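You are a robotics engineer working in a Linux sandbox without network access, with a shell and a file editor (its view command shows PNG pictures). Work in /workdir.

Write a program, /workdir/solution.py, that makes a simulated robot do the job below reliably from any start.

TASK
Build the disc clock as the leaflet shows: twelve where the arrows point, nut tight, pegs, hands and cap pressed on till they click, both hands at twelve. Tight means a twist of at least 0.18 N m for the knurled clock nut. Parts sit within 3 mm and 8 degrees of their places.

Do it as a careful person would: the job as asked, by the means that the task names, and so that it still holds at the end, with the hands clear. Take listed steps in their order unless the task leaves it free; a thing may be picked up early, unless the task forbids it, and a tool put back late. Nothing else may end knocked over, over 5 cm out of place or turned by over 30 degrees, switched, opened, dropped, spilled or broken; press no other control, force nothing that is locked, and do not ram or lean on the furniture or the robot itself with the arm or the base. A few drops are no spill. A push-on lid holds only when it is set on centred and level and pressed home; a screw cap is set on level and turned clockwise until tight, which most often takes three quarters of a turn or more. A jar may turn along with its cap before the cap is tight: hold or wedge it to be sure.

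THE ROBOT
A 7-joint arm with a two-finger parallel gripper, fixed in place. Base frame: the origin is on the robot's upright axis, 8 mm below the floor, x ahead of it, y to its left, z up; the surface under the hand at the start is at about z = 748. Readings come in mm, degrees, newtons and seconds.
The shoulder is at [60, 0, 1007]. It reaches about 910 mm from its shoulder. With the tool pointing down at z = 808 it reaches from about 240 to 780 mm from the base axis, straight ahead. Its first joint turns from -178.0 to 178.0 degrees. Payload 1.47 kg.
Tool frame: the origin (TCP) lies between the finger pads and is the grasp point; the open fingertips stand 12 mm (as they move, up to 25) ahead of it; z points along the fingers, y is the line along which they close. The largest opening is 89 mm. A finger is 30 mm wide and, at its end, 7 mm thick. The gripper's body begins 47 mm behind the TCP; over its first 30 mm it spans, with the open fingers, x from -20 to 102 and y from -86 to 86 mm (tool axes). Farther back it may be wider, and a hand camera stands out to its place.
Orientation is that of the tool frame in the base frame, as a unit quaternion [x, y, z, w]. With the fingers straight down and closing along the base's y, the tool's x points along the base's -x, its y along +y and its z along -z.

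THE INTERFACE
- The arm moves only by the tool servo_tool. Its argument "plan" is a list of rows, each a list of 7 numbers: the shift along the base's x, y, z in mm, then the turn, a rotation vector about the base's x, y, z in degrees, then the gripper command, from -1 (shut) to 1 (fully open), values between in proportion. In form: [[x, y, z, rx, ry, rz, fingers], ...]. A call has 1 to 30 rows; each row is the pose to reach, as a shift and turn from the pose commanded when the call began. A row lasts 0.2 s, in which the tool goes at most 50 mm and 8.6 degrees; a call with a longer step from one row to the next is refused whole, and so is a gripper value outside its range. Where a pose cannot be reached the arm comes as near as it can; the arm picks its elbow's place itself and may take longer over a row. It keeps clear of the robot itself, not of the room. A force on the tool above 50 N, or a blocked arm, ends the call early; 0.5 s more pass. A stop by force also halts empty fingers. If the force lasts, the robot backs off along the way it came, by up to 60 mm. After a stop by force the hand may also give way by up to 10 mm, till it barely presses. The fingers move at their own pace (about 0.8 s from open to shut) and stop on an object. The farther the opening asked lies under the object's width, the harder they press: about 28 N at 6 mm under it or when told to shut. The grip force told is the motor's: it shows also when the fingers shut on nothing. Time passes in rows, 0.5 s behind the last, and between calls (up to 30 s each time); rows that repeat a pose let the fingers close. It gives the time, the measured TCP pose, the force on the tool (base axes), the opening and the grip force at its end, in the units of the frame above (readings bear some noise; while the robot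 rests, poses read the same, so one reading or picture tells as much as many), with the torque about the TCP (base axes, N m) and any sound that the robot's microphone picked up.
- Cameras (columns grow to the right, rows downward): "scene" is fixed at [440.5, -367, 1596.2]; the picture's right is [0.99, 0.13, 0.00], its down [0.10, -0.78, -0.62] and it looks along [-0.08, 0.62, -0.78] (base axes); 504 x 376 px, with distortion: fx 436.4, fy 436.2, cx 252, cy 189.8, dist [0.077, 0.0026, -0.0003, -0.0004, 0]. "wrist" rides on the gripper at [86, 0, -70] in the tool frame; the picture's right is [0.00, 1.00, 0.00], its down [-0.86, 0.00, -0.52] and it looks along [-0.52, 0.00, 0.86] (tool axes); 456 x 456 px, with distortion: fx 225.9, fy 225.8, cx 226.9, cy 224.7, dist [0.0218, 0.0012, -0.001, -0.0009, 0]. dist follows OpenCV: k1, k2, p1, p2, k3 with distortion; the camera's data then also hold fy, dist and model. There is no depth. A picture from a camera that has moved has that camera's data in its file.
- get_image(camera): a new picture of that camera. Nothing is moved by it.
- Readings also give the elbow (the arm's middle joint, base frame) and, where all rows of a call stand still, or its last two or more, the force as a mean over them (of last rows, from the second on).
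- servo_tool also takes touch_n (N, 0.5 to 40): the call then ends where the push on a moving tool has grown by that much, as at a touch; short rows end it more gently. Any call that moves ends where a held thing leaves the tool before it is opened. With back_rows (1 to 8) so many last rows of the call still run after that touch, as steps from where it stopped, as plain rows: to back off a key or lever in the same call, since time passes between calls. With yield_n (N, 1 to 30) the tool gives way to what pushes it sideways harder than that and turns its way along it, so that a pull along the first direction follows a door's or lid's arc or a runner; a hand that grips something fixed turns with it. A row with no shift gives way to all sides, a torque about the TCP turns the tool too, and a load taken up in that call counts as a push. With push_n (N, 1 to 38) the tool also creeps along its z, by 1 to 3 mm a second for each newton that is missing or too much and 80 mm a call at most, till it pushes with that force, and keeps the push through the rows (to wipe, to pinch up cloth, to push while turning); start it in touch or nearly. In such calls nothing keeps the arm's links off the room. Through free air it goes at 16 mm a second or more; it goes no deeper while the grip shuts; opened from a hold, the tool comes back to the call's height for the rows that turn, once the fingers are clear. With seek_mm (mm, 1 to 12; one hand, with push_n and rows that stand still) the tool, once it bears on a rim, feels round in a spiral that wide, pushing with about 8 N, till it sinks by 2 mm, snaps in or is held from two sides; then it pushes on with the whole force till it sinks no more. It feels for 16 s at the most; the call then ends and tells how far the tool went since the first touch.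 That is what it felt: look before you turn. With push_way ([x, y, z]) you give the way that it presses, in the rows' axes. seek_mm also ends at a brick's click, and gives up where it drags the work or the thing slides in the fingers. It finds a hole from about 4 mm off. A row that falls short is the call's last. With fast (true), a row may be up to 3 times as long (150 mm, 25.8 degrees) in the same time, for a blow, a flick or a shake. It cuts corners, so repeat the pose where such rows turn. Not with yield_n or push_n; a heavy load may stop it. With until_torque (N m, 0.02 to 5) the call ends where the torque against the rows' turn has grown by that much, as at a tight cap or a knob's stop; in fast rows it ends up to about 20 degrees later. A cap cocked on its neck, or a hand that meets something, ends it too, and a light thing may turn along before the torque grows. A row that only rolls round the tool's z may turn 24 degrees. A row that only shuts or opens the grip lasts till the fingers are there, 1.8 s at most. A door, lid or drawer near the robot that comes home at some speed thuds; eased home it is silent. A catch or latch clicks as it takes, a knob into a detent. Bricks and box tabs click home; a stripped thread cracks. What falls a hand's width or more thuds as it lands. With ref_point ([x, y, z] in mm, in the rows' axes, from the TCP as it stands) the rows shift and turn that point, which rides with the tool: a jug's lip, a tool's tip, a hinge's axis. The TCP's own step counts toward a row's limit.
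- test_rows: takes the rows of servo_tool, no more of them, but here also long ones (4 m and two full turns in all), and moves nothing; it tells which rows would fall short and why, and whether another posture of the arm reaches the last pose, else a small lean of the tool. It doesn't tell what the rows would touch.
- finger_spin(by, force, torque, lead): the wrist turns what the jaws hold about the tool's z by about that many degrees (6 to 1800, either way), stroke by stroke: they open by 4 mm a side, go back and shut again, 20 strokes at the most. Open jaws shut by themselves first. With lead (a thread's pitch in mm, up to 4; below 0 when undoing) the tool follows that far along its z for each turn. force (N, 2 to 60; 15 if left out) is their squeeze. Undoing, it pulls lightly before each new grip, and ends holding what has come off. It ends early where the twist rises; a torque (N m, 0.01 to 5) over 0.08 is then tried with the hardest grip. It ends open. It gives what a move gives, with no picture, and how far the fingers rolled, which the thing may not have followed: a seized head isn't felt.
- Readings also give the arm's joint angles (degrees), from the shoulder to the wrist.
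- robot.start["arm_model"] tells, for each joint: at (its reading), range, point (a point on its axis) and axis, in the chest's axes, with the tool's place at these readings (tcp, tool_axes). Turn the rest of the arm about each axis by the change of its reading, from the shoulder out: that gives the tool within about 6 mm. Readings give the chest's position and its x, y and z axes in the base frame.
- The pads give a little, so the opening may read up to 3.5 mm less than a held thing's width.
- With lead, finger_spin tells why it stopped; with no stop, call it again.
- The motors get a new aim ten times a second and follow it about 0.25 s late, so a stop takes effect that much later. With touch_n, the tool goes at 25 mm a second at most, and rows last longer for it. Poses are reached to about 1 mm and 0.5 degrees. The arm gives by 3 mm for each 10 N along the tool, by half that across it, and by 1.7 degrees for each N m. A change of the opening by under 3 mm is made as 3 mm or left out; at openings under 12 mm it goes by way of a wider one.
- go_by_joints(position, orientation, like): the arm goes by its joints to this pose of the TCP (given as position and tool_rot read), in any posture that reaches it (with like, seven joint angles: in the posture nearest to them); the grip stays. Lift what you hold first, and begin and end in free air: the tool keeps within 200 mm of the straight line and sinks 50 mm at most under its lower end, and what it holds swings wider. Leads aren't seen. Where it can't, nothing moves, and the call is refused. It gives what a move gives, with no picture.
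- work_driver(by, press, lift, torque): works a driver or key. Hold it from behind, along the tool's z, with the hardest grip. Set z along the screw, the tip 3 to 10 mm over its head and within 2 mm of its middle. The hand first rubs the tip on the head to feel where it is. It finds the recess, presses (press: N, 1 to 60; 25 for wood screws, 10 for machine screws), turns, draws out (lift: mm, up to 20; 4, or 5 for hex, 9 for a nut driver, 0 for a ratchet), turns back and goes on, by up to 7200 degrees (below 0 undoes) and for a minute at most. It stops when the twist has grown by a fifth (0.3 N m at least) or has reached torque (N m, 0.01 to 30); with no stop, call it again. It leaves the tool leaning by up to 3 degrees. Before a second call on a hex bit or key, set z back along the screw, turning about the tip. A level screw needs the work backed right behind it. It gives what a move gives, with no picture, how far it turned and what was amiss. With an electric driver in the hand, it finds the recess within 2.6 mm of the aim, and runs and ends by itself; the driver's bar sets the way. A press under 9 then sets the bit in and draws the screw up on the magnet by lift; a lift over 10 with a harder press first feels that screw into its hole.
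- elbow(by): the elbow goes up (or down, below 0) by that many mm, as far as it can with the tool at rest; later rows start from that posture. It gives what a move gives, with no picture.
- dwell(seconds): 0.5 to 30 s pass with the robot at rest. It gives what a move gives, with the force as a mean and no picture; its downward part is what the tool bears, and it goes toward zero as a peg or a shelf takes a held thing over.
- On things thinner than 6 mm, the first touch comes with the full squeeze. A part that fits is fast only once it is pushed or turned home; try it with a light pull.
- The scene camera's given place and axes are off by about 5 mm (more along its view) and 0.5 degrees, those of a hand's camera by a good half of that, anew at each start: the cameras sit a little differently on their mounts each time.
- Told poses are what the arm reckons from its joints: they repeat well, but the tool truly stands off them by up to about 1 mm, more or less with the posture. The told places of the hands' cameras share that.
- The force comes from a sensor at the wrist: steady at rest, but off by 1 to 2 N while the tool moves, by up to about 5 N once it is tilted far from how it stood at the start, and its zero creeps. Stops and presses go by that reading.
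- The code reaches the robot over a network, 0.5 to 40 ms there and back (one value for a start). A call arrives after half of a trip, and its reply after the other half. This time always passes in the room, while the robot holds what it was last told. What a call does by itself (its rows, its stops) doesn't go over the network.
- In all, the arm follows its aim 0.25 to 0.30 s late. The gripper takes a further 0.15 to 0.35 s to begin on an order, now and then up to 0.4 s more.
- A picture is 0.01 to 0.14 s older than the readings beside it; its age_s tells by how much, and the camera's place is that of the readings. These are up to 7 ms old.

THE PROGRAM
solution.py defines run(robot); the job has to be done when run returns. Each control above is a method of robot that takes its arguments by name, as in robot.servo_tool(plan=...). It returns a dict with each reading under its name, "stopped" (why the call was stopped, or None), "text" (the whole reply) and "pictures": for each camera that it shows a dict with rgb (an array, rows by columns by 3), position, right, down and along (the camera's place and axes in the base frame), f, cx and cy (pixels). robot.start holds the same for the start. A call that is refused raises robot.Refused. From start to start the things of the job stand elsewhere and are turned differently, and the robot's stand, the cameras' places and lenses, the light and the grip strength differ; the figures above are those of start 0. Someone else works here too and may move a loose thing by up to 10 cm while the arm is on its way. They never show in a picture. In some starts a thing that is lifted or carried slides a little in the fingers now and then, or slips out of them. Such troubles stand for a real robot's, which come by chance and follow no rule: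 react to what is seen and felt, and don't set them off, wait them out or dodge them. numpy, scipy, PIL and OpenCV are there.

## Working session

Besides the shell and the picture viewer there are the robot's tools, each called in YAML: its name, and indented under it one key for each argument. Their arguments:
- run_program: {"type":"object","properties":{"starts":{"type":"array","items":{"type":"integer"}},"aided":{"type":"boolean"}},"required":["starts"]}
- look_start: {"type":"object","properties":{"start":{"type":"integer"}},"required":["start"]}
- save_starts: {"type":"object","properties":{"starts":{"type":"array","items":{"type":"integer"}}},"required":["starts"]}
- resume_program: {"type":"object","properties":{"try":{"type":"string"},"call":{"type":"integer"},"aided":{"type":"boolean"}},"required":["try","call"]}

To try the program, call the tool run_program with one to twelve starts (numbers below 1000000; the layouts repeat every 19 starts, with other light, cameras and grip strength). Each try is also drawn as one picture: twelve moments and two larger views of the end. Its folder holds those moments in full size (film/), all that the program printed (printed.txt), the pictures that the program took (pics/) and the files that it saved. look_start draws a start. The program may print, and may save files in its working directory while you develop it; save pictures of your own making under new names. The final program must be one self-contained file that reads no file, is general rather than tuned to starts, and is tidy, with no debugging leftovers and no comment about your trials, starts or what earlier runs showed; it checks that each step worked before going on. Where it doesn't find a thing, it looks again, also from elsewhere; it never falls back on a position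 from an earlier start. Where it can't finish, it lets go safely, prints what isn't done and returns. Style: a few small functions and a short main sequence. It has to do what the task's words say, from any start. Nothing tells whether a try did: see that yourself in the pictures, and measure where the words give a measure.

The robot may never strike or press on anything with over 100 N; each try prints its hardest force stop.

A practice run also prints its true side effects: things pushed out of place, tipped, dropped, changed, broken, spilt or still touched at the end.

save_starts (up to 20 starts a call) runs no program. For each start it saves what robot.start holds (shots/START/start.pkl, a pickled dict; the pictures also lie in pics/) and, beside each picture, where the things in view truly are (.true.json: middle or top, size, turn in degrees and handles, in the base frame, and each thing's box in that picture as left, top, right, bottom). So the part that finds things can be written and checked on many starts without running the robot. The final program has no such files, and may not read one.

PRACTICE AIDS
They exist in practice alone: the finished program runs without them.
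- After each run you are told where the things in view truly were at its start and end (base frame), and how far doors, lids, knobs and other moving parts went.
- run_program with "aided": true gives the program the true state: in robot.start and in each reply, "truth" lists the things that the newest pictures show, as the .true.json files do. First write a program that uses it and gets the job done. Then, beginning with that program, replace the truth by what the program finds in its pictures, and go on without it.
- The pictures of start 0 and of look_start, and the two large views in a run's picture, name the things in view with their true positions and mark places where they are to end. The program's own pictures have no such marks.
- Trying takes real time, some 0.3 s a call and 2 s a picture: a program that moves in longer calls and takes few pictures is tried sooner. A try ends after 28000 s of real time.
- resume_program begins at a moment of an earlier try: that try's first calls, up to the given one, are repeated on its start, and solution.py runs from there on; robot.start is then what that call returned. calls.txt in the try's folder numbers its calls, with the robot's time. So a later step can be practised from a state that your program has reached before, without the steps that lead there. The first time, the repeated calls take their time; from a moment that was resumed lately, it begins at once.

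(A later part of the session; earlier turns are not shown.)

```bash
cd /workdir && cat src/60_grasp.py src/70_steps.py
```

```text
# ---------------------------------------------------------------- taking and setting down

HOVER = 32
UPRIGHT = 8         # a part tilted less than this is taken to stand
OVERTURNED = 110    # a part tilted further than this cannot be stood up in one move


@dataclass
class Grasp:
    tool: np.ndarray
    width: int
    opening: int
    score: float


def best_grasp(part, relief, yaw, lean, exact):
    """The best grip with the tool turned that way. An exact one leaves the part's foot free."""
    shape, tool = part.shape, placed(pointing(yaw, lean), part.middle)
    across = apply(inv(tool) @ part.pose, shape.corners)[:, 1]
    width = round(np.ptp(across))
    tip, span = tip_of(width), 0 if exact else shape.length
    tool = tool @ shifted(0, (across.max() + across.min()) / 2, -tip)
    sides, rises = np.arange(-15 - span, 15.1 + span, 1.5), np.arange(-7, 14, 0.5)
    shifts = apply(turned(z=yaw), lattice(sides, 0, rises)).reshape(len(sides), -1, 3)
    axis, length = (apply(inv(tool), apply(part.pose, line) - shifts[:, :, None]) for line in
                    (np.outer(np.linspace(*shape.band, 12), UP), np.linspace([0, 0, 2], [span, 0, 2], 20)))
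    hold, on_blade = (np.clip(np.minimum(15 - abs(line[..., 0]), tip - line[..., 2]) / 4, 0, 1).mean(2) for line in (axis, length))
    if span:
        hold = np.maximum(hold * (abs(part.pose[2, 2]) > 0.9), 3 * on_blade)
    if exact:
        pads = apply(inv(part.pose), apply(tool, lattice([-15, 15], 0, tip)) + shifts[:, :, None])
        hold *= pads[..., 2].min(2) > max(shape.band[0] + 0.9, 2.2 * norm(part.pose[:2, 2]))
    elif tilt_of(part.pose) > OVERTURNED and not span:
        hold *= sides[:, None] > 8
    options = []
    for slack, margin, merit in ((12, 4, 0.45), (8, 2.5, 0.3), (5, 1.2, 0)):
        body = apply(tool, gripper(width if exact else width // 3, width + slack, margin))
        gaps = np.array([[relief.gap(body + shift)] for shift in shifts[:, 0]]) + rises - rises[0]
        scores = np.where((gaps > 0.2 + 0.7 * exact) & (hold > 0.3), hold + merit - abs(sides[:, None]) / 150 - abs(lean) / 60, -np.inf)
        options.append(Grasp(pose(shifts.reshape(-1, 3)[scores.argmax()]) @ tool, width, width + slack, scores.max()))
    return max(options, key=lambda grasp: grasp.score)


def grasps(bench, part, exact, leans):
    """The free grips on a part that the arm reaches, the best first."""
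    relief, found, tilted = bench.relief([part]), [], np.sin(np.radians(tilt_of(part.pose)))
    heading = bearing(part.pose[:, 0 if part.shape.length else 2])
    any_way = not part.shape.length and not (exact and tilted > 0.02)
    for turn, lean in product(range(0, 360, 15 if any_way else 180), {sign * lean for lean in leans for sign in (1, -1)}):
        grasp = best_grasp(part, relief, heading + turn, lean, exact)
        grasp.score -= tilted * abs(np.sin(np.radians(turn)) if part.shape in (DISC, NUT) else np.sin(np.radians(2 * turn)) / 2)
        grasp.score -= abs(wrapped(heading + turn - bench.arm.outward(part.middle))) / 2000
        found.append(grasp)
    return (grasp for grasp in sorted(found, key=lambda grasp: -grasp.score)
            if grasp.score > -np.inf and all(bench.reaches(shifted(z=HOVER + more) @ grasp.tool) for more in (0, 8)))


def way_down(bench, relief, part, grasp, places, any_yaw=True, drop=0):
    """The first of the places, turned as suits the arm, where the gripped part can be let go, or None."""
    def fall(place):
        return max(-relief.gap(apply(place @ grip, body)), 0)

    def awkwardness(place):
        tool = place @ grip
        if part.shape.length:
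            front = place[:, int(tilt_of(place) > OVERTURNED)]
        else:
            front = place[:, 2] if 5 < tilt_of(place) < 175 else tool[:, 0]
        return (fall(place) + abs(apart(apply(tool, -300 * UP), bench.arm.shoulder) - 420) / 200
                - front @ turned(z=bench.arm.outward(tool[:3, 3]))[:, 0])

    grip, body = inv(part.pose) @ grasp.tool, gripper(grasp.width, grasp.width + 7, 1.5)
    for place in places:
        options = [spun(place, 0, 0, yaw) for yaw in range(0, 360 if any_yaw else 1, 10)]
        for option in sorted((option for option in options if fall(option) <= drop), key=awkwardness):
            option = shifted(z=fall(option)) @ option
            if all(bench.reaches(shifted(z=lift) @ option @ grip) for lift in (0, 60)):
                return option
    return None


def pick(bench, part, grasp):
    arm = bench.arm
    bench.travel(shifted(z=HOVER) @ grasp.tool, grasp.opening)
    if arm.move(grasp.tool, step=4, rest=1, touch_n=5) and arm.pose[2, 3] > grasp.tool[2, 3] + 2:
        raise Trouble(f"the fingers met something beside the {part.shape.name}")
    if arm.grip(0) < 2:
        arm.grip(grasp.opening)
        raise Trouble(f"the fingers missed the {part.shape.name}")
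    held = inv(arm.pose) @ part.pose
    held[1, 3] = (inv(grasp.tool) @ part.pose)[1, 3]
    bench.held, bench.held_width, arm.clicked = Part(part.shape, held), arm.reading["width"], False
    bench.loose.remove(part)


def let_go(bench):
    """Opens the fingers a little; gives the part as it then stands."""
    part = Part(bench.held.shape, bench.arm.pose @ bench.held.pose)
    bench.arm.grip(min(round(bench.arm.reading["width"]) + 8, WIDEST))
    bench.held = None
    bench.loose.append(part)
    return part


def set_down(bench, place):
    tool = place @ inv(bench.held.pose)
    bench.travel(shifted(z=12) @ tool)
    bench.arm.move(shifted(z=-3) @ tool, step=1, touch_n=3)
    bench.expect_free(None)
    part = let_go(bench)
    if abs(tool[2, 1]) > 0.3:       # the part leans on the lower finger, which would tip it back if it rose
        bench.arm.move(bench.arm.pose @ shifted(z=-25), step=3)
    return part


def free_spots(bench, part, reserved=()):
    """Places on the table with room all round, and more of it toward tall things; those near the part first."""
    relief = Relief([*reserved, bench.face, *bench.fixtures, *bench.loose], bench.jig[:3, 3])
    spots = apply(bench.jig, lattice(range(-110, 111, 10), range(-430, 250, 10), 0))
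    rooms = relief.room(spots, relief.table)
    merit = (np.minimum(rooms, 50 + part.shape.length) - apart(spots, part.middle) / 50
             - np.maximum(apart(spots, bench.arm.shoulder) - 580, 0) / 3
             - 3 * Relief([Part(WORK_ROOM, bench.jig)], bench.jig[:3, 3]).under(spots))
    chosen = []
    for k in np.argsort(-merit):
        if all(apart(spots[k], other) > 45 for other in chosen) and (not chosen or rooms[k] > 30):
            chosen.append(spots[k])
    return chosen[:8]


def places_on_face(bench):
    """Free places on the face, which is high enough for the hand to lie level beside it."""
    relief, sides = bench.relief(), sorted(range(0, 360, 15), key=lambda side: abs(wrapped(side - FREE_SIDE)))
    places = [bench.face.pose @ turned(z=side) @ shifted(radius, 0, FACE.height) for radius in (62, 48) for side in sides]
    return [place for place in places if relief.gap(apply(place, circle(12, 1))) > 0]


def ways_to_stand(bench, part, spots):
    stands = [peg.pose @ shifted(z=RED_PEG.height) for peg in bench.built[::-1] if peg.shape is RED_PEG is not part.shape]
    places = places_on_face(bench) + stands + [pose(spot) for spot in spots]
    return ((grasp, places, 0) for grasp in grasps(bench, part, True, (0, 4, 8, 15, 22, 30)))


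def ways_to_park(bench, part, spots, turn, leans=(0, 10, 20, 30, 40), drop=13):
    """Grips and places that bring a part to a free spot, turned toward upright by so many degrees."""
    for grasp in grasps(bench, part, False, leans):
        hinge = np.cross(part.pose[:3, 2], UP) if 1 < tilt_of(part.pose) < 160 else grasp.tool[:3, 1]
        resting = Part(part.shape, spun(part.pose, *hinge / norm(hinge) * turn))
        yield grasp, [pose(spot - resting.lowest) @ resting.pose for spot in spots], drop


def rearrange(bench, part, reserved=()):
    """Stands a peg or the cap up if one move does that; else brings the part to where there is room, if it can."""
    relief, tilt, spots = bench.relief([part]), tilt_of(part.pose), free_spots(bench, part, reserved)
    if reserved or tilt < 1:
        better = []
    elif part.shape.length and tilt > OVERTURNED:
        better = ways_to_park(bench, part, spots, 110, (32, 36), 42)
    elif part.shape.length or part.shape.radius > 10:
        better = ways_to_park(bench, part, spots, tilt if tilt < 20 else 40)
    elif tilt > OVERTURNED:
        better = chain(ways_to_park(bench, part, [place[:3, 3] for place in places_on_face(bench)], tilt - 90, (0, 4), 2),
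                       ways_to_park(bench, part, spots, tilt - 100))
    else:
        better = ways_to_stand(bench, part, spots)
    for grasp, places, drop in chain(better, ways_to_park(bench, part, spots, 0)):
        place = way_down(bench, relief, part, grasp, places, drop=drop)
        if place is not None:
            pick(bench, part, grasp)
            return set_down(bench, place)
    return None


def strokes(bench, part, low, full):
    """Straight pushes that give a part more room, the best first: where each begins, with x its way, and its length."""
    frames = [placed(bench.jig @ turned(z=heading), part.lowest) for heading in range(0, 360, 15)]
    lengths, corners = np.arange(0, 150, 10), apply(part.pose, part.shape.corners)
    shifts = np.array([np.outer(lengths, frame[:3, 0]) for frame in frames])[:, :, None]
    core = (corners - part.middle) * [0.7, 0.7, 0.5] + part.middle + shifts
    blocked = (low.under(core) > core[..., 2]).any(2) & (lengths > 0)
    rooms = np.minimum(full.room(corners + shifts, part.lowest[2] + 2).min(2), 12)
    gains = np.where(blocked.cumsum(1), 0, rooms - rooms[0, 0] - lengths / 30)
    return [(frames[k], lengths[gains[k].argmax()]) for k in np.argsort(-gains.max(1)) if gains[k].max() > 0]


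def behind(part, frame, attitude, opening):
    """The tool pose that has the lower fingertip just behind the part, as seen along the frame's x."""
    finger = apply(attitude, lattice([-15, 15], np.array([-1, 1]) * 7 if not opening else
                                     -np.sign(attitude[2, 1]) * (opening / 2 + np.array([0, 7])), tip_of(opening) - np.array([0, 12])))
    side = np.sign(attitude[1, 2]) * bool(opening)
    back = apply(inv(frame) @ part.pose, part.shape.corners)[:, 0].min() - 3
    return frame @ shifted(back - finger[:, 0].max(), side * (4 - (side * finger[:, 1]).max()), 2 - finger[:, 2].min()) @ attitude


def nudge(bench, part):
    """Pushes a part aside with the shut fingers or, under the face's rim, with the lower one of the slanted hand."""
    arm, full = bench.arm, bench.relief([part])
    low, opening, slants = full, 0, [turned()]
    if bench.is_covered(part):
        low, opening = bench.relief([part, bench.face, *bench.built]), 80
        slants = [turned(z=skew) @ turned(x=sign * slant)
                  for skew in (0, 25, -25, 45, -45) for slant in (42, 46, 50, 54) for sign in (1, -1)]
    for (frame, length), slant, yaw in product(strokes(bench, part, low, full), slants, (0, 180)):
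        start = behind(part, frame, slant @ pointing(yaw), opening)
        end = pose((length + 3) * frame[:3, 0]) @ start
        path = [start @ shifted(z=-80), start, end, end @ shifted(z=-80)]
        body = np.array([apply(tool, gripper(opening, opening, 1)) for tool in path])
        sweeps = (np.linspace(body[:-1], body[1:], count) for count in (1, 20))
        if (all(min(low.gap(swept), full.gap(swept[swept[..., 2] > bench.face.pose[2, 3]])) > 0.5 for swept in sweeps)
                and all(map(bench.reaches, [shifted(z=80) @ path[0], *path]))):
            bench.travel(path[0], opening)
            if not arm.move(start, step=4, touch_n=5):
                arm.move(end, step=4, touch_n=5)
                part.pose = pose((arm.pose - start)[:3, 3]) @ part.pose
            arm.move(arm.pose @ shifted(z=-80), step=8)
            return part
    return None


def improve(bench, part):
    """Rearranges a part or, if it is hemmed in, parks a neighbour or pushes it free; gives the part as it then lies."""
    def distance(other):
        return apart(apply(part.pose, part.shape.corners)[:, None], apply(other.pose, other.shape.points)).min()

    moved = rearrange(bench, part)
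    neighbours = sorted((other for other in bench.loose if other is not part and distance(other) < 30), key=distance)
    if not (moved or any(rearrange(bench, bench.examine(other), [part]) for other in neighbours) or nudge(bench, part)):
        raise Trouble(f"the {part.shape.name} cannot be taken where it lies")
    return bench.examine(moved or part)


# ---------------------------------------------------------------- the face

SEARCH = [(0, 0), (1, 0), (-1, 0), (0, 1), (0, -1)]


def scoop(face, tilt, depth, opening, lift):
    """The tool pose with the lower finger so deep under the face's rim, and the rim raised by lift."""
    return (face @ turned(z=FREE_SIDE) @ shifted(FACE.radius, 0, lift) @ turned(y=-90 - tilt)
            @ shifted(opening / 2, 0, depth - tip_of(opening)) @ turned(z=-90))


def measure_face(bench):
    views = bench.look_round(apply(bench.face.pose, FACE.height * UP + [0, 12, 0]), [(200, 25), (240, 25)])
    face, match = fit(DIAL, bench.face.pose, views, [10, 10, 8, 3, 3, 5], (12, 8, 5, 3, 2, 2))
    if match < 0.5:
        raise Trouble("the face is not where it was")
    bench.face.pose = toward_twelve(face, views)
    return bench.face.pose


def clear_the_way(bench):
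    """Moves the parts aside that the face would cover or the level hand would touch."""
    reserved = [Part(WORK_ROOM, placed(frame, [*frame[:2, 3], bench.jig[2, 3]])) for frame in (bench.jig, bench.face.pose)]
    room = Relief(reserved, bench.jig[:3, 3])
    for _ in range(12):
        in_the_way = [part for part in bench.loose if room.under(part.middle) > room.table + 1]
        if not in_the_way:
            return
        if not any(rearrange(bench, bench.examine(part), reserved) for part in in_the_way):
            raise Trouble(f"a {in_the_way[0].shape.name} lies in the face's way")


def draw_out(arm, face):
    """Draws the lower finger out from under the face."""
    away = pose(50 * (face @ turned(z=FREE_SIDE))[:3, 0]) @ arm.pose
    if arm.move(away, step=4):
        arm.move(away, step=4)


def lift_face(bench):
    """Slides a finger under the face's rim, levels the hand and shuts it; gives the face's pose in the hand."""
    arm, face = bench.arm, bench.face.pose
    outward = (face @ turned(z=FREE_SIDE))[:3, 0]
    bench.travel(pose(45 * outward) @ scoop(face, 31, 23, 34, -1.5), 34)
    if not arm.move(scoop(face, 31, 23, 34, -1.5), step=8, rest=2):
        arm.move(scoop(face, 30, 23, 34, 4), pose(-3 * outward) @ scoop(face, 10, 23, 20, 29), opening=[34, 20], step=4, rest=2)
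        if abs(arm.grip(0) - FACE.height) < 4:
            arm.move(scoop(face, 0, 23, 15, 70), step=10, rest=2)
            return inv(scoop(face, 0, 23, 15, 0)) @ face
        arm.move(scoop(face, 31, 23, 34, -1.5), opening=34, step=4, rest=2)
    draw_out(arm, face)
    raise Trouble("the fingers missed the face")


def release_face(bench, held, place):
    """Lets the face, which hangs just over its place, tip onto it."""
    arm = bench.arm
    lift, depth = (inv(place) @ arm.pose @ held)[2, 3], FACE.radius - norm(apply(inv(held), 25 * UP)[:2])
    arm.move(scoop(place, 3, depth, 20, lift), opening=20, rest=3)
    arm.move(scoop(place, 13, depth, 26, 13), opening=26, step=2, rest=1)
    draw_out(arm, place)
    bench.face.pose = place


def lower_face(bench, held, seat):
    """Brings the face down over the spindle, or else back to where it lay."""
    arm = bench.arm
    for x, y in SEARCH:
        aim = shifted(2 * x, 2 * y) @ seat
        for height in (64, 58):
            if arm.reading["width"] < FACE.height - 4:
                raise Trouble("the face slipped out")
            held = inv(arm.pose) @ fit(FACE, arm.pose @ held, [bench.look()], [8, 8, 1, 1, 1, 0], (12, 8, 5, 3, 2))[0]
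            arm.move(shifted(z=height) @ aim @ inv(held), step=20, rest=3)
        arm.move(shifted(z=22) @ aim @ inv(held), step=2, rest=2, touch_n=4)
        if (inv(seat) @ arm.pose @ held)[2, 3] < 27:
            return release_face(bench, held, aim)
        arm.move(shifted(z=64) @ aim @ inv(held), step=10, rest=2)
    arm.move(*[shifted(z=height) @ bench.face.pose @ inv(held) for height in (70, 27)], step=15, rest=2)
    release_face(bench, held, bench.face.pose)
    raise Trouble("the face does not go over the spindle")


def is_mounted(bench, seat):
    return (abs(step_between(seat, measure_face(bench))) < [4, 4, 2.5, 1.5, 1.5, 5]).all()


def mount_face(bench, attempt):
    seat = bench.jig @ shifted(z=JIG.height)
    clear_the_way(bench)
    if not is_mounted(bench, seat):
        lower_face(bench, lift_face(bench), seat)
        if not is_mounted(bench, seat):
            raise Trouble("the face does not sit on the movement")


# ---------------------------------------------------------------- the small parts

@dataclass
class Step:
    shape: Shape
    height: float       # of the seated part's foot over the face
    entry: float        # how far over its seat the part first meets the hole or the spindle
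    started: float      # how near to its seat it has to be before it is let go
    force: float        # with which it is pushed there
    hour: int = 0       # of a peg


def seat_of(bench, step):
    if step.hour:
        return bench.face.pose @ turned(z=-30 * step.hour) @ shifted(83, 0, FACE.height + step.height)
    axis = next((part for part in bench.built if part.shape is NUT), bench.face).middle
    return pose([*axis[:2], bench.face.pose[2, 3] + FACE.height + step.height], (0, 0, bearing(bench.face.pose[:, 0])))


def inspect_spindle(bench, step):
    """Finds the spindle's axis anew, as the movement has play in its jig; gives the step's part if it is on it."""
    seat = seat_of(bench, step)
    views = bench.look_round(bench.face.middle + 40 * UP)
    for nut in (part for part in bench.built if part.shape is NUT):
        nut.pose, _ = fit(NUT, nut.pose, views, [3, 3, 1, 0, 0, 0], visible=bench.relief([nut]).in_sight)
    guesses = [shifted(z=rise) @ seat @ pose(step.shape.middle, (roll, 0, 0)) @ pose(-step.shape.middle)
               for rise in (0, 5) for roll in (0, 180)[:1 + bool(step.shape.length)]]
    part = Part(step.shape, *best_fit(step.shape, guesses, views, [1, 1, 4, *[5 * bool(step.shape.length)] * 2, 15], (10, 6, 4, 3, 2)))
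    if part.match < 0.38 or part.pose[2, 3] < seat[2, 3] - 2.5:
        return None
    bench.loose = [part] + [other for other in bench.loose if other.shape is not step.shape]
    return part


def choose(bench, shape, seat, attempt):
    """The loose part of that kind to take next: one on the face, then those that lie, then the nearest."""
    for wide in (False, True, None):
        parts = [part for part in bench.loose if part.shape is shape]
        parts = [part for part in parts if apart(part.middle, bench.face.middle) < FACE.radius] or parts
        if parts:
            parts.sort(key=lambda part: (tilt_of(part.pose) < UPRIGHT, apart(part.middle, seat[:3, 3])))
            return parts[attempt // 2 % len(parts)]
        if wide is not None:
            bench.scan(wide)
    raise Trouble(f"no {shape.name} is to be seen")


def is_within(part, seat, height):
    """Whether the part stands no more than so high over its seat, in line with it."""
    if part is None:
        return False
    off = inv(seat) @ part.pose
    return norm(off[:2, 3]) < 3 and off[2, 3] < height and tilt_of(off) < 20 and not (part.shape.length and abs(bearing(off[:, 0])) > 4)


def find_hole(bench, view, seat):
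    """A peg's seat as the picture shows it. The clock turns a little in its jig as the pegs go in."""
    hole, match = fit(HOLE, shifted(z=6) @ seat, [view], [3, 3, 0, 0, 0, 0], (12, 8, 5, 3, 2))
    if match < 0.5:
        return seat
    turn = bearing(hole[:3, 3] - bench.face.middle) - bearing(seat[:3, 3] - bench.face.middle)
    bench.face.pose = spun(bench.face.pose, 0, 0, wrapped(turn))
    return shifted(z=-6) @ hole


def line_up(bench, step, seat):
    """Brings the held part over its seat and looks at both; gives the tool pose that would seat it."""
    arm, held = bench.arm, bench.held
    bench.travel(shifted(z=step.entry + 20) @ seat @ inv(held.pose))
    view = bench.look()
    seen, match = fit(held.shape, arm.pose @ held.pose, [view], [3, 0.1, 0.1, 0, 0, 2], (12, 8, 5, 3, 2), axes=arm.pose)
    if match > 0.4 and apart(seen[:3, 3], (arm.pose @ held.pose)[:3, 3]) > 2.5:
        held.pose = inv(arm.pose) @ seen
    return (find_hole(bench, view, seat) if step.hour else seat) @ inv(held.pose)


def start_peg(bench, step, aim):
    """Tells whether the peg finds its hole, which draws it to the middle and, unlike the rim, is springy.
    It is left bearing lightly: let go in the air or under strain, it would spring away."""
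    arm = bench.arm
    for _ in range(3):
        bench.expect_free(arm.jump(shifted(z=step.entry + 4) @ aim, arm.joints) or arm.move(shifted(z=-3) @ arm.pose, rest=3))
        idle = arm.reading["wrist_force"]
        pull = arm.bear(idle, 1)
        if norm(pull) < 1.3:
            break
        aim = shifted(*pull / 2.5) @ aim
    bench.expect_free(None)
    touch = arm.pose[2, 3]
    arm.bear(idle, 3.3)
    if arm.pose[2, 3] > touch - 0.75 or arm.clicked:
        return False
    arm.move(shifted(z=5) @ arm.pose, rest=2)
    arm.bear(idle, 0.6, 1.6)
    return True


def start_on_spindle(bench, step, aim):
    bench.expect_free(bench.arm.jump(shifted(z=min(step.entry + 6, (bench.arm.pose - aim)[2, 3])) @ aim, bench.arm.joints))
    return bench.arm.slide_down(shifted(z=1) @ aim, step.force)[2, 3] < aim[2, 3] + step.started


def insert(bench, step, seat):
    """Starts the held part into its hole or down the spindle, and lets it go."""
    arm, aim = bench.arm, line_up(bench, step, seat)
    for x, y in SEARCH:
        started = (start_peg if step.hour else start_on_spindle)(bench, step, shifted(x, y) @ aim)
        bench.expect_free(None)
        if started or arm.clicked:
            return let_go(bench)
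        arm.move(shifted(z=4) @ arm.pose, rest=1)
    raise Trouble(f"the {step.shape.name} does not go on")


def tighten(bench, nut, seat):
    arm = bench.arm
    tool = placed(pointing(arm.outward(nut.middle)), [*nut.middle[:2], seat[2, 3] + tip_of(26) + 3.5])
    for _ in range(5):
        bench.travel(shifted(z=8) @ tool, 36)
        arm.move(tool, step=4)
        arm.call("finger_spin", by=900, force=15, torque=0.25, lead=0.75)
        if "torque asked" in arm.reading["text"]:
            return
    raise Trouble("the nut does not get tight")


def press(bench, part, limit):
    """Presses a part home with the fingertips, which stand astride the spindle where that sticks out."""
    arm, opening = bench.arm, 9 if part.shape.length else 0
    tool = placed(pointing(arm.outward(part.middle)), part.pose[:3, 3] + (part.shape.height + tip_of(opening)) * UP)
    bench.travel(shifted(z=6) @ tool, opening)
    arm.move(shifted(z=-3) @ tool, step=1, touch_n=2)
    arm.press_down(limit)
    if opening:
        arm.grip(20)
    if not arm.clicked:
        raise Trouble(f"the {part.shape.name} did not click")


def fetch(bench, part, seat):
    """Takes the part upright, once it has been stood up or moved as needed; gives the seat, turned to suit the grip."""
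    for _ in range(5):
        if tilt_of(part.pose) < UPRIGHT:
            part.pose, relief = pose(part.middle - part.shape.middle, (0, 0, bearing(part.pose[:, 0]))), bench.relief([part])
            for grasp in grasps(bench, part, True, (0, 6, 12)):
                place = way_down(bench, relief, part, grasp, [shifted(z=1) @ seat], not part.shape.length)
                if place is not None:
                    pick(bench, part, grasp)
                    return shifted(z=-1) @ place
        part = improve(bench, part)
    raise Trouble(f"the {part.shape.name} cannot be set upright")


def mount(bench, attempt, step):
    part = None if step.hour else inspect_spindle(bench, step)
    arm, seat = bench.arm, seat_of(bench, step)
    part = part or bench.examine(choose(bench, step.shape, seat, attempt))
    anew = not is_within(part, seat, step.started + 4) or attempt % 3 == 2 and not arm.clicked and step.shape is not NUT
    if anew:
        part = insert(bench, step, fetch(bench, part, seat))
        if not arm.clicked:
            part = bench.examine(part) if step.hour else inspect_spindle(bench, step)
            if not is_within(part, seat_of(bench, step), step.started + 4):
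                raise Trouble(f"the {step.shape.name} did not stay in line with its seat")
    if step.shape is NUT:
        tighten(bench, part, seat)
        part = inspect_spindle(bench, step)
    if step.shape in (DISC, NUT):
        measure_face(bench)
        if not is_within(part, seat_of(bench, step), 2):
            raise Trouble(f"the {step.shape.name} is not down on its seat")
    elif not arm.clicked:
        press(bench, part, 22 if anew else 34)
    bench.loose.remove(part)
    bench.built.append(Part(step.shape, seat_of(bench, step)))
    arm.clicked = False


STEPS = ([Step(DISC, 0, 35, 2, 4), Step(NUT, 6, 29, 7, 3)]
         + [Step(RED_PEG, -6, 8, 10, 0, hour) for hour in (12, 3, 6, 9)]
         + [Step(BROWN_PEG, -6, 8, 10, 0, hour) for hour in (1, 2, 11, 4, 10, 5, 7, 8)]
         + [Step(HOUR_HAND, 15, 20, 5.5, 10), Step(MINUTE_HAND, 22.5, 12.5, 7, 10), Step(CAP, 30, 5, 3, 10)])


# ---------------------------------------------------------------- the job

def put_aside(bench):
    if bench.held:
        part = Part(bench.held.shape, bench.arm.pose @ bench.held.pose)
        grasp = Grasp(bench.arm.pose, round(bench.arm.reading["width"]), 0, 0)
        hanging = Part(part.shape, pointing(0) @ bench.held.pose)
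        places = [pose(spot - way.lowest) @ way.pose for way in (part, hanging) for spot in free_spots(bench, part)]
        place = way_down(bench, bench.relief(), part, grasp, places, drop=13)
        if place is None:
            raise Trouble(f"there is no room to put the {part.shape.name} down")
        set_down(bench, place)


def persist(action, bench, *arguments, tries=8):
    """Tries a step till it works; between the tries it empties the hand and looks for parts that went astray."""
    for attempt in range(tries):
        try:
            put_aside(bench)
            if attempt and action is not survey and len(bench.loose + bench.built) != len(STEPS):
                bench.scan(wide=attempt > 1)
            return action(bench, attempt, *arguments)
        except Trouble:
            if attempt == tries - 1:
                raise


def check_clock(bench):
    views = bench.look_round(bench.face.middle + 45 * UP, [(200, 25), (240, 25)])
    for step, part in zip(STEPS[2:], bench.built[2:]):
        seen, match = fit(part.shape, part.pose, views, [3, 3, 3, 0, 0, 10], (8, 5, 3, 2), visible=bench.relief([part]).in_sight)
        if match > 0.4 and not is_within(Part(part.shape, seen), seat_of(bench, step), 3):
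            print(f"The {part.shape.name} looks out of place.")


def build(bench):
    persist(survey, bench, tries=4)
    persist(mount_face, bench, tries=4)
    for step in STEPS:
        persist(mount, bench, step)
    check_clock(bench)


def give_up(bench, trouble):
    left = [step.shape.name for step in STEPS[len(bench.built):]]
    print(f"Stopped, as {trouble}. Not mounted: {', '.join(left)}.")
    with suppress(Trouble):
        put_aside(bench)
    with suppress(Trouble):
        bench.arm.grip(min(bench.arm.reading["width"] + 8, WIDEST))
        bench.arm.move(shifted(z=80) @ bench.arm.pose, step=10)


def run(robot):
    bench = Bench(robot)
    try:
        build(bench)
    except Trouble as trouble:
        give_up(bench, trouble)
```

```bash
cd /workdir && cat t_common.py t_ex.py dev/hook.py mk.py; cat T S L
```

```text
import os; os.environ["OMP_NUM_THREADS"]=os.environ["OPENBLAS_NUM_THREADS"]="1"
import glob,pickle,time,sys
for f in sorted(glob.glob('src/*.py')): exec(compile(open(f).read(),f,'exec'))
np.set_printoptions(suppress=True,linewidth=200,precision=2)
CAL=pickle.load(open('cal0.pkl','rb'))
def replies(s,pat=''): return [pickle.load(open(f,'rb')) for f in sorted(glob.glob(f'data/{s}/*{pat}.pkl'))]
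TC=np.eye(4); TC[:3,:3]=np.array([[0,1,0],[-.8559,0,-.5171],[-.5171,0,.8559]]).T; TC[:3,3]=[86,-.6,-70.1]
def mkview(cam,p,w=89):
    v=View(cam,p); T=v.told@inv(TC); tip=np.sqrt(55**2-(w/2-9)**2)-30
    return View(cam,p,[apply(T,np.vstack([lattice([-16,16],[s*w/2,s*(w/2+7)],tip),lattice([-16,16],[s*w/2,s*(w/2+45)],-45)])) for s in (-1,1)]+[apply(T,lattice([-20,24],[-60,60],[-47,-70]))])
def views(cam,s,pat=''): return [mkview(cam,r['pictures']['wrist']) for r in replies(s,pat)]
def kitframe(s): x=CAL[s]; return pose(x[:3]-[0,0,40],(0,0,x[3]))
def truth(s):
    T={}
    for r in replies(s):
        for t in r['truth']: T[(t['name'],tuple(t['centre']))]=t
    return list(T.values())
def draw(view,items,centre=None,half=40,sc=3,colour=None):
    im=view.lens['rgb'][:,:,::-1] if colour is None else np.dstack([(view.likeness(colour)*127+128).astype('u1')]*3)
    im=cv2.resize(im,None,fx=sc,fy=sc,interpolation=cv2.INTER_CUBIC)
    for sh,T in items:
        for u in view.pixels(outline(sh,T,view)[0]): cv2.circle(im,tuple(int(round(a)) for a in (u+.5)*sc-.5),0 if sc<3 else 1,(255,255,0),-1)
    if centre is None: return im
    u=np.clip(view.pixels(centre),0,455)*sc; return cv2.getRectSubPix(im,(int(2*half*sc),)*2,(int(u[0]),int(u[1])))
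def sheet(ims,cols,f='v/a.png'):
    ims=ims+[0*ims[0]]*(-len(ims)%cols); cv2.imwrite(f,np.vstack([np.hstack(ims[i:i+cols]) for i in range(0,len(ims),cols)]))
def rview(cam,run,n):
    r=pickle.load(open(glob.glob(f'runs/{run:03d}*/im_{n:04d}.pkl')[0] if isinstance(run,int) else f'runs/{run}/im_{n:04d}.pkl','rb')); v=mkview(cam,r['pictures']['wrist'],r['reading']['width']); v.r=r; return v
NM={'small brown peg':BROWN_PEG,'large red peg':RED_PEG}
def shape_of(t): return NM.get(t['name']) or [s for s in [*SMALL_PARTS,FACE] if s.name in t['name']][0]
def world(s):
    mount,wood,face,res=pickle.load(open(f'data/sv{s}.pk','rb')); cam=Camera(mount,wood)
    if res['tray'][:3,0]@res['jig'][:3,0]<0: res['tray']=res['tray']@turned(z=180)
    fx=[Part(JIG,res['jig']),Part(MOVEMENT,res['jig']),Part(PEG_BOARD,res['peg board']),Part(TRAY,res['tray']),Part(POSTS,res['tray']),Part(KEEP_OUT,res['jig']),Part(LEAFLET,kitframe(s)@pickle.load(open('data/leaflets.pk','rb'))[s%19])]
    return cam,face,fx,Relief(fx,res['jig'][:3,3])
def describe(s,part,m):
    K=inv(kitframe(s)); c=apply(part.pose,(part.shape.corners.min(0)+part.shape.corners.max(0))/2)
    T=[t for t in truth(s) if norm(t['centre']-c)<15]
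    o=f'{part.shape.name} {np.round(apply(K,c)).astype(int)} t{tilt_of(part.pose):.0f} m{m:.2f}'
    return o,(T[0] if T else None),c
# t_ex.py run x,y n n n : re-run take_stock on run pictures
exec(open('t_common.py').read())
class Fake: pass
SH={s.name:s for s in list(globals().values()) if isinstance(s,Shape)}
def load(run,n):
    S=pickle.load(open([f for f in sorted(glob.glob(f'runs/{run}/state_*.pk')) if int(f[-7:-3])<=n][-1],'rb'))
    r=Fake(); r.start=dict(pickle.load(open(f'runs/{run}/im_{n:04d}.pkl','rb'))['reading'],arm_model=S['model']); b=Bench(r); f=lambda L:[Part(SH[n],p) for n,p in L if n in SH]
    b.camera.mount,b.camera.wood,b.jig,b.arm.opening=S['mount'],S['wood'],S['jig'],S['opening']
    b.fixtures,b.loose,b.built,b.face=f(S['fixtures']),f(S['loose']),f(S['built']),f(S['face'])[0]
    K=b.jig@turned(z=-90)@shifted(-255)
    if not any(p.shape is LEAFLET for p in b.fixtures): b.fixtures+=[Part(LEAFLET,K@pickle.load(open('data/leaflets.pk','rb'))[int(run.split('start')[1])%19]),Part(KEEP_OUT,b.jig)]
    return b,K
def pd(p): return f'{p.shape.name} {apply(inv(K),p.middle).round(1)} t{tilt_of(p.pose):.0f} y{bearing((inv(K)@p.pose)[:,0 if tilt_of(p.pose)<5 or p.shape.length else 2]):.0f} m{p.match:.2f}'
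if sys.argv[0]=='t_ex.py':
    run=sys.argv[1]; ns=list(map(int,sys.argv[3:])); ns=ns if len(ns)>1 else [n for n in sorted(int(f[-8:-4]) for f in glob.glob(f'runs/{run}/im_*.pkl')) if n<=ns[0]][-3:]; b,K=load(run,ns[0]); c=apply(K,[*map(float,sys.argv[2].split(',')),8]); c[2]=b.relief(b.loose).under(c)+6
    vs=[rview(b.camera,run,n) for n in ns]; found=list(find_parts(vs,b.relief(b.loose),c,45,b.fixtures+b.built))
    for p in found: print(pd(p))
    sheet([draw(v,[(p.shape,p.pose) for p in found],c,50,3) for v in vs],3)
import functools
_B=[None]; R=None
def _K(): return inv(_B[0].jig@turned(z=-90)@shifted(-255))
def pd(p): return f'{p.shape.name} {apply(_K(),p.middle)} t{tilt_of(p.pose):.0f} y{bearing((_K()@p.pose)[:,0 if tilt_of(p.pose)<5 or p.shape.length else 2]):.0f} m{p.match:.2f}'
def tru(p):
    if not R.truth: return ''
    c=apply(p.pose,(p.shape.corners.min(0)+p.shape.corners.max(0))/2); T=[t for t in R.truth if p.shape.name in t['name']]
    if not T: return '<->'
    t=min(T,key=lambda t:norm(t['centre']-c)); return f"<true{_K()[:3,:3]@(t['centre']-c)} t{t['tilt']}>"
def hook(owner,name,after=None,before=None):
    d=globals() if owner is None else None; f=d[name] if d else getattr(owner,name)
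    @functools.wraps(f)
    def g(*a,**k):
        if before: before(*a,**k)
        r=f(*a,**k)
        if after: after(r,*a,**k)
        return r
    if d: d[name]=g
    else: setattr(owner,name,g)
SH={s.name:s for s in list(globals().values()) if isinstance(s,Shape)}
def _save(action,b,*a,**k):
    f=lambda L:[(p.shape.name,p.pose) for p in L if p]
    log(f'=== {action.__name__} {[(s.shape.name,s.hour) for s in a if isinstance(s,Step)]} call {R.n} cpu {time.process_time():.0f} real {time.time()-T0:.0f}')
    pickle.dump(dict(n=R.n,k=_N[0],mount=b.camera.mount,wood=b.camera.wood,jig=b.jig,fixtures=f(b.fixtures),loose=f(b.loose),built=f(b.built),face=f([b.face]),opening=b.arm.opening,model=R.start['arm_model']),open(f'state_{R.n:04d}.pk','wb'))
_N=[0]; _persist=persist
def persist(action,b,*a,**k):
    _N[0]+=1
    if STATE and _N[0]<STATE['k']: return
    if _N[0]>STOP or _N[0] in SKIP: return
    _save(action,b,*a); return _persist(action,b,*a,**k)
def _init(r,b,robot):
    _B[0]=b
    if STATE:
        S=STATE; f=lambda L:[Part(SH[n],p) for n,p in L]
        b.camera.mount,b.camera.wood,b.jig,b.arm.opening=S['mount'],S['wood'],S['jig'],S['opening']
        b.fixtures,b.loose,b.built,b.face=f(S['fixtures']),f(S['loose']),f(S['built']),f(S['face'])[0]; R.K=_K()
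hook(Bench,'__init__',_init)
hook(Trouble,'__init__',lambda r,e,m:log('!!! TROUBLE',m,'call',R.n))
hook(None,'find_fixtures',lambda *a:setattr(R,'K',_K()))
hook(Bench,'scan',lambda r,b,*a,**k:log('scan',len(b.loose),'; '.join(pd(p) for p in b.loose if len(b.loose)+len(b.built)!=17)))
hook(Bench,'examine',lambda r,b,p:log('examined',pd(r),tru(r),'im',R.n))
hook(None,'pick',lambda r,b,p,g:log(f'picked sc{g.score:.2f} o{g.opening-g.width} lean{180-tilt_of(g.tool):.0f} w{b.arm.reading["width"]} at',apply(b.held.pose,p.shape.middle),tru(Part(p.shape,b.arm.pose@b.held.pose))))
hook(None,'let_go',lambda r,b:log('let go',pd(r),tru(r)))
hook(None,'measure_face',lambda r,b:log('face',pd(b.face),tru(b.face)))
def _push(r,arm,*f):
    b=_B[0]; p=Part(b.held.shape,r@b.held.pose)
    log(' slide',f[1:],'CLICK'*arm.clicked,apply(_K(),p.pose[:3,3]),tru(Part(b.held.shape,arm.pose@b.held.pose)))
hook(Arm,'slide_down',_push)
_T=[]
hook(Arm,'bear',lambda r,arm,idle,*a:_T.append((arm.pose[2,3],arm.reading['wrist_force'][2]-idle[2],norm(r))))
hook(None,'start_peg',lambda r,b,s,aim:log(' start',r,'CLICK'*b.arm.clicked,*[f'{z-aim[2,3]:.1f}:{f:.1f}/{l:.1f}' for z,f,l in _T],(b.arm.pose-aim)[:2,3]),lambda *a:_T.clear())
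_P=[0,0]
hook(Arm,'press_down',lambda r,arm,f:log(' press',4+3*(R.n-_P[0]-2),'CLICK'*arm.clicked,_K()[:3,:3]@(arm.pose[:3,3]-_P[1]),R.near(R.last)),lambda arm,f:_P.__setitem__(slice(0,2),[R.n,arm.pose[:3,3]]))
def _fit(r,shape,where,*a,**k):
    who=sys._getframe(2).f_code.co_name
    if who not in('refined','best_fit','<listcomp>','find_fixtures'):
        d=step_between(where,r[0]); log(f' fit {who} {shape.name} {_K()[:3,:3]@d[:3]} {d[3:] if norm(d[3:])>.5 else ""} m{r[1]:.2f}')
hook(None,'fit',_fit)
_run=run
def run(robot):
    global R,T0
    T0=time.time(); R=Spy(robot)
    if STATE: R.start=dict(R.start,arm_model=STATE['model']); R.n=STATE['n']
    try: _run(R)
    except Exception: log(traceback.format_exc()); raise
    log(f'END call {R.n} cpu {time.process_time():.0f} real {time.time()-T0:.0f}')
hook(None,'inspect_spindle',lambda r,b,s:log('on spindle',r and pd(r)))
hook(None,'best_fit',lambda r,sh,*a:log(' best_fit',pd(Part(sh,*r))) if sh in SMALL_PARTS else 0)
import sys,glob,base64
# mk.py final | mk.py [state.pk] [stop=N] [skip=a,b]
s=''.join(open(f).read() for f in sorted(glob.glob('src/*.py')))
A=sys.argv[1:]; O=dict(a.split('=') for a in A if '=' in a); F=[a for a in A if a.endswith('.pk')]
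if 'final' not in A:
    s+=open('dev/spy.py').read()+f"STOP={O.get('stop',999)}\nSKIP=[{O.get('skip','')}]\n"
    s+=f'STATE=pickle.loads(base64.b64decode({base64.b64encode(open(F[0],"rb").read())!r}))\n' if F else 'STATE=None\n'
    s+=open('dev/hook.py').read()+''.join(open(a).read() for a in A if a.endswith('.py'))
open('solution.py','w').write(s); compile(s,'solution.py','exec')
import os; os.makedirs('/tmp/chk',exist_ok=True); os.chdir('/tmp/chk'); exec(compile(s,'solution.py','exec'),{'__name__':'__main__'})
#!/bin/bash
# T run : troubles per step
for d in $(ls -d runs/$1*); do echo -n "## ${d#runs/}: "; grep -E '^===|TROUBLE|^END|Error' $d/log.txt | sed "s/=== mount \[('\(...\)[^,]*, \([0-9]*\))\] call \([0-9]*\).*/\1\2@\3/; s/=== \([a-z_]*\).*/\1/; s/!!! TROUBLE the /!/; s/ call \([0-9]*\)$/#\1/" | grep -v 'found no way' | tr '\n' ' '; echo; done
#!/bin/bash
# S run from to : compact log excerpt
awk -v a=$2 -v b=$3 '/^#[0-9]+/{n=substr($1,2)+0} n>=a&&n<=b' runs/$1/log.txt | grep -v ' image$' | sed "s/{.like[^}]*}//; s/; the commanded.*//; s/ q \[[^]]*\]//; s/the force on the tool changed by as much as was asked/touch/; s/'//g; s/, push_way: \[[^]]*\]//; s/  */ /g" | cut -c1-${4:-170}
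#!/bin/bash
for d in $(ls -d runs/$1*); do echo "##### $d"; grep -v '^#' $d/log.txt | cut -c1-${2:-220}; tail -4 $d/printed.txt; done
```

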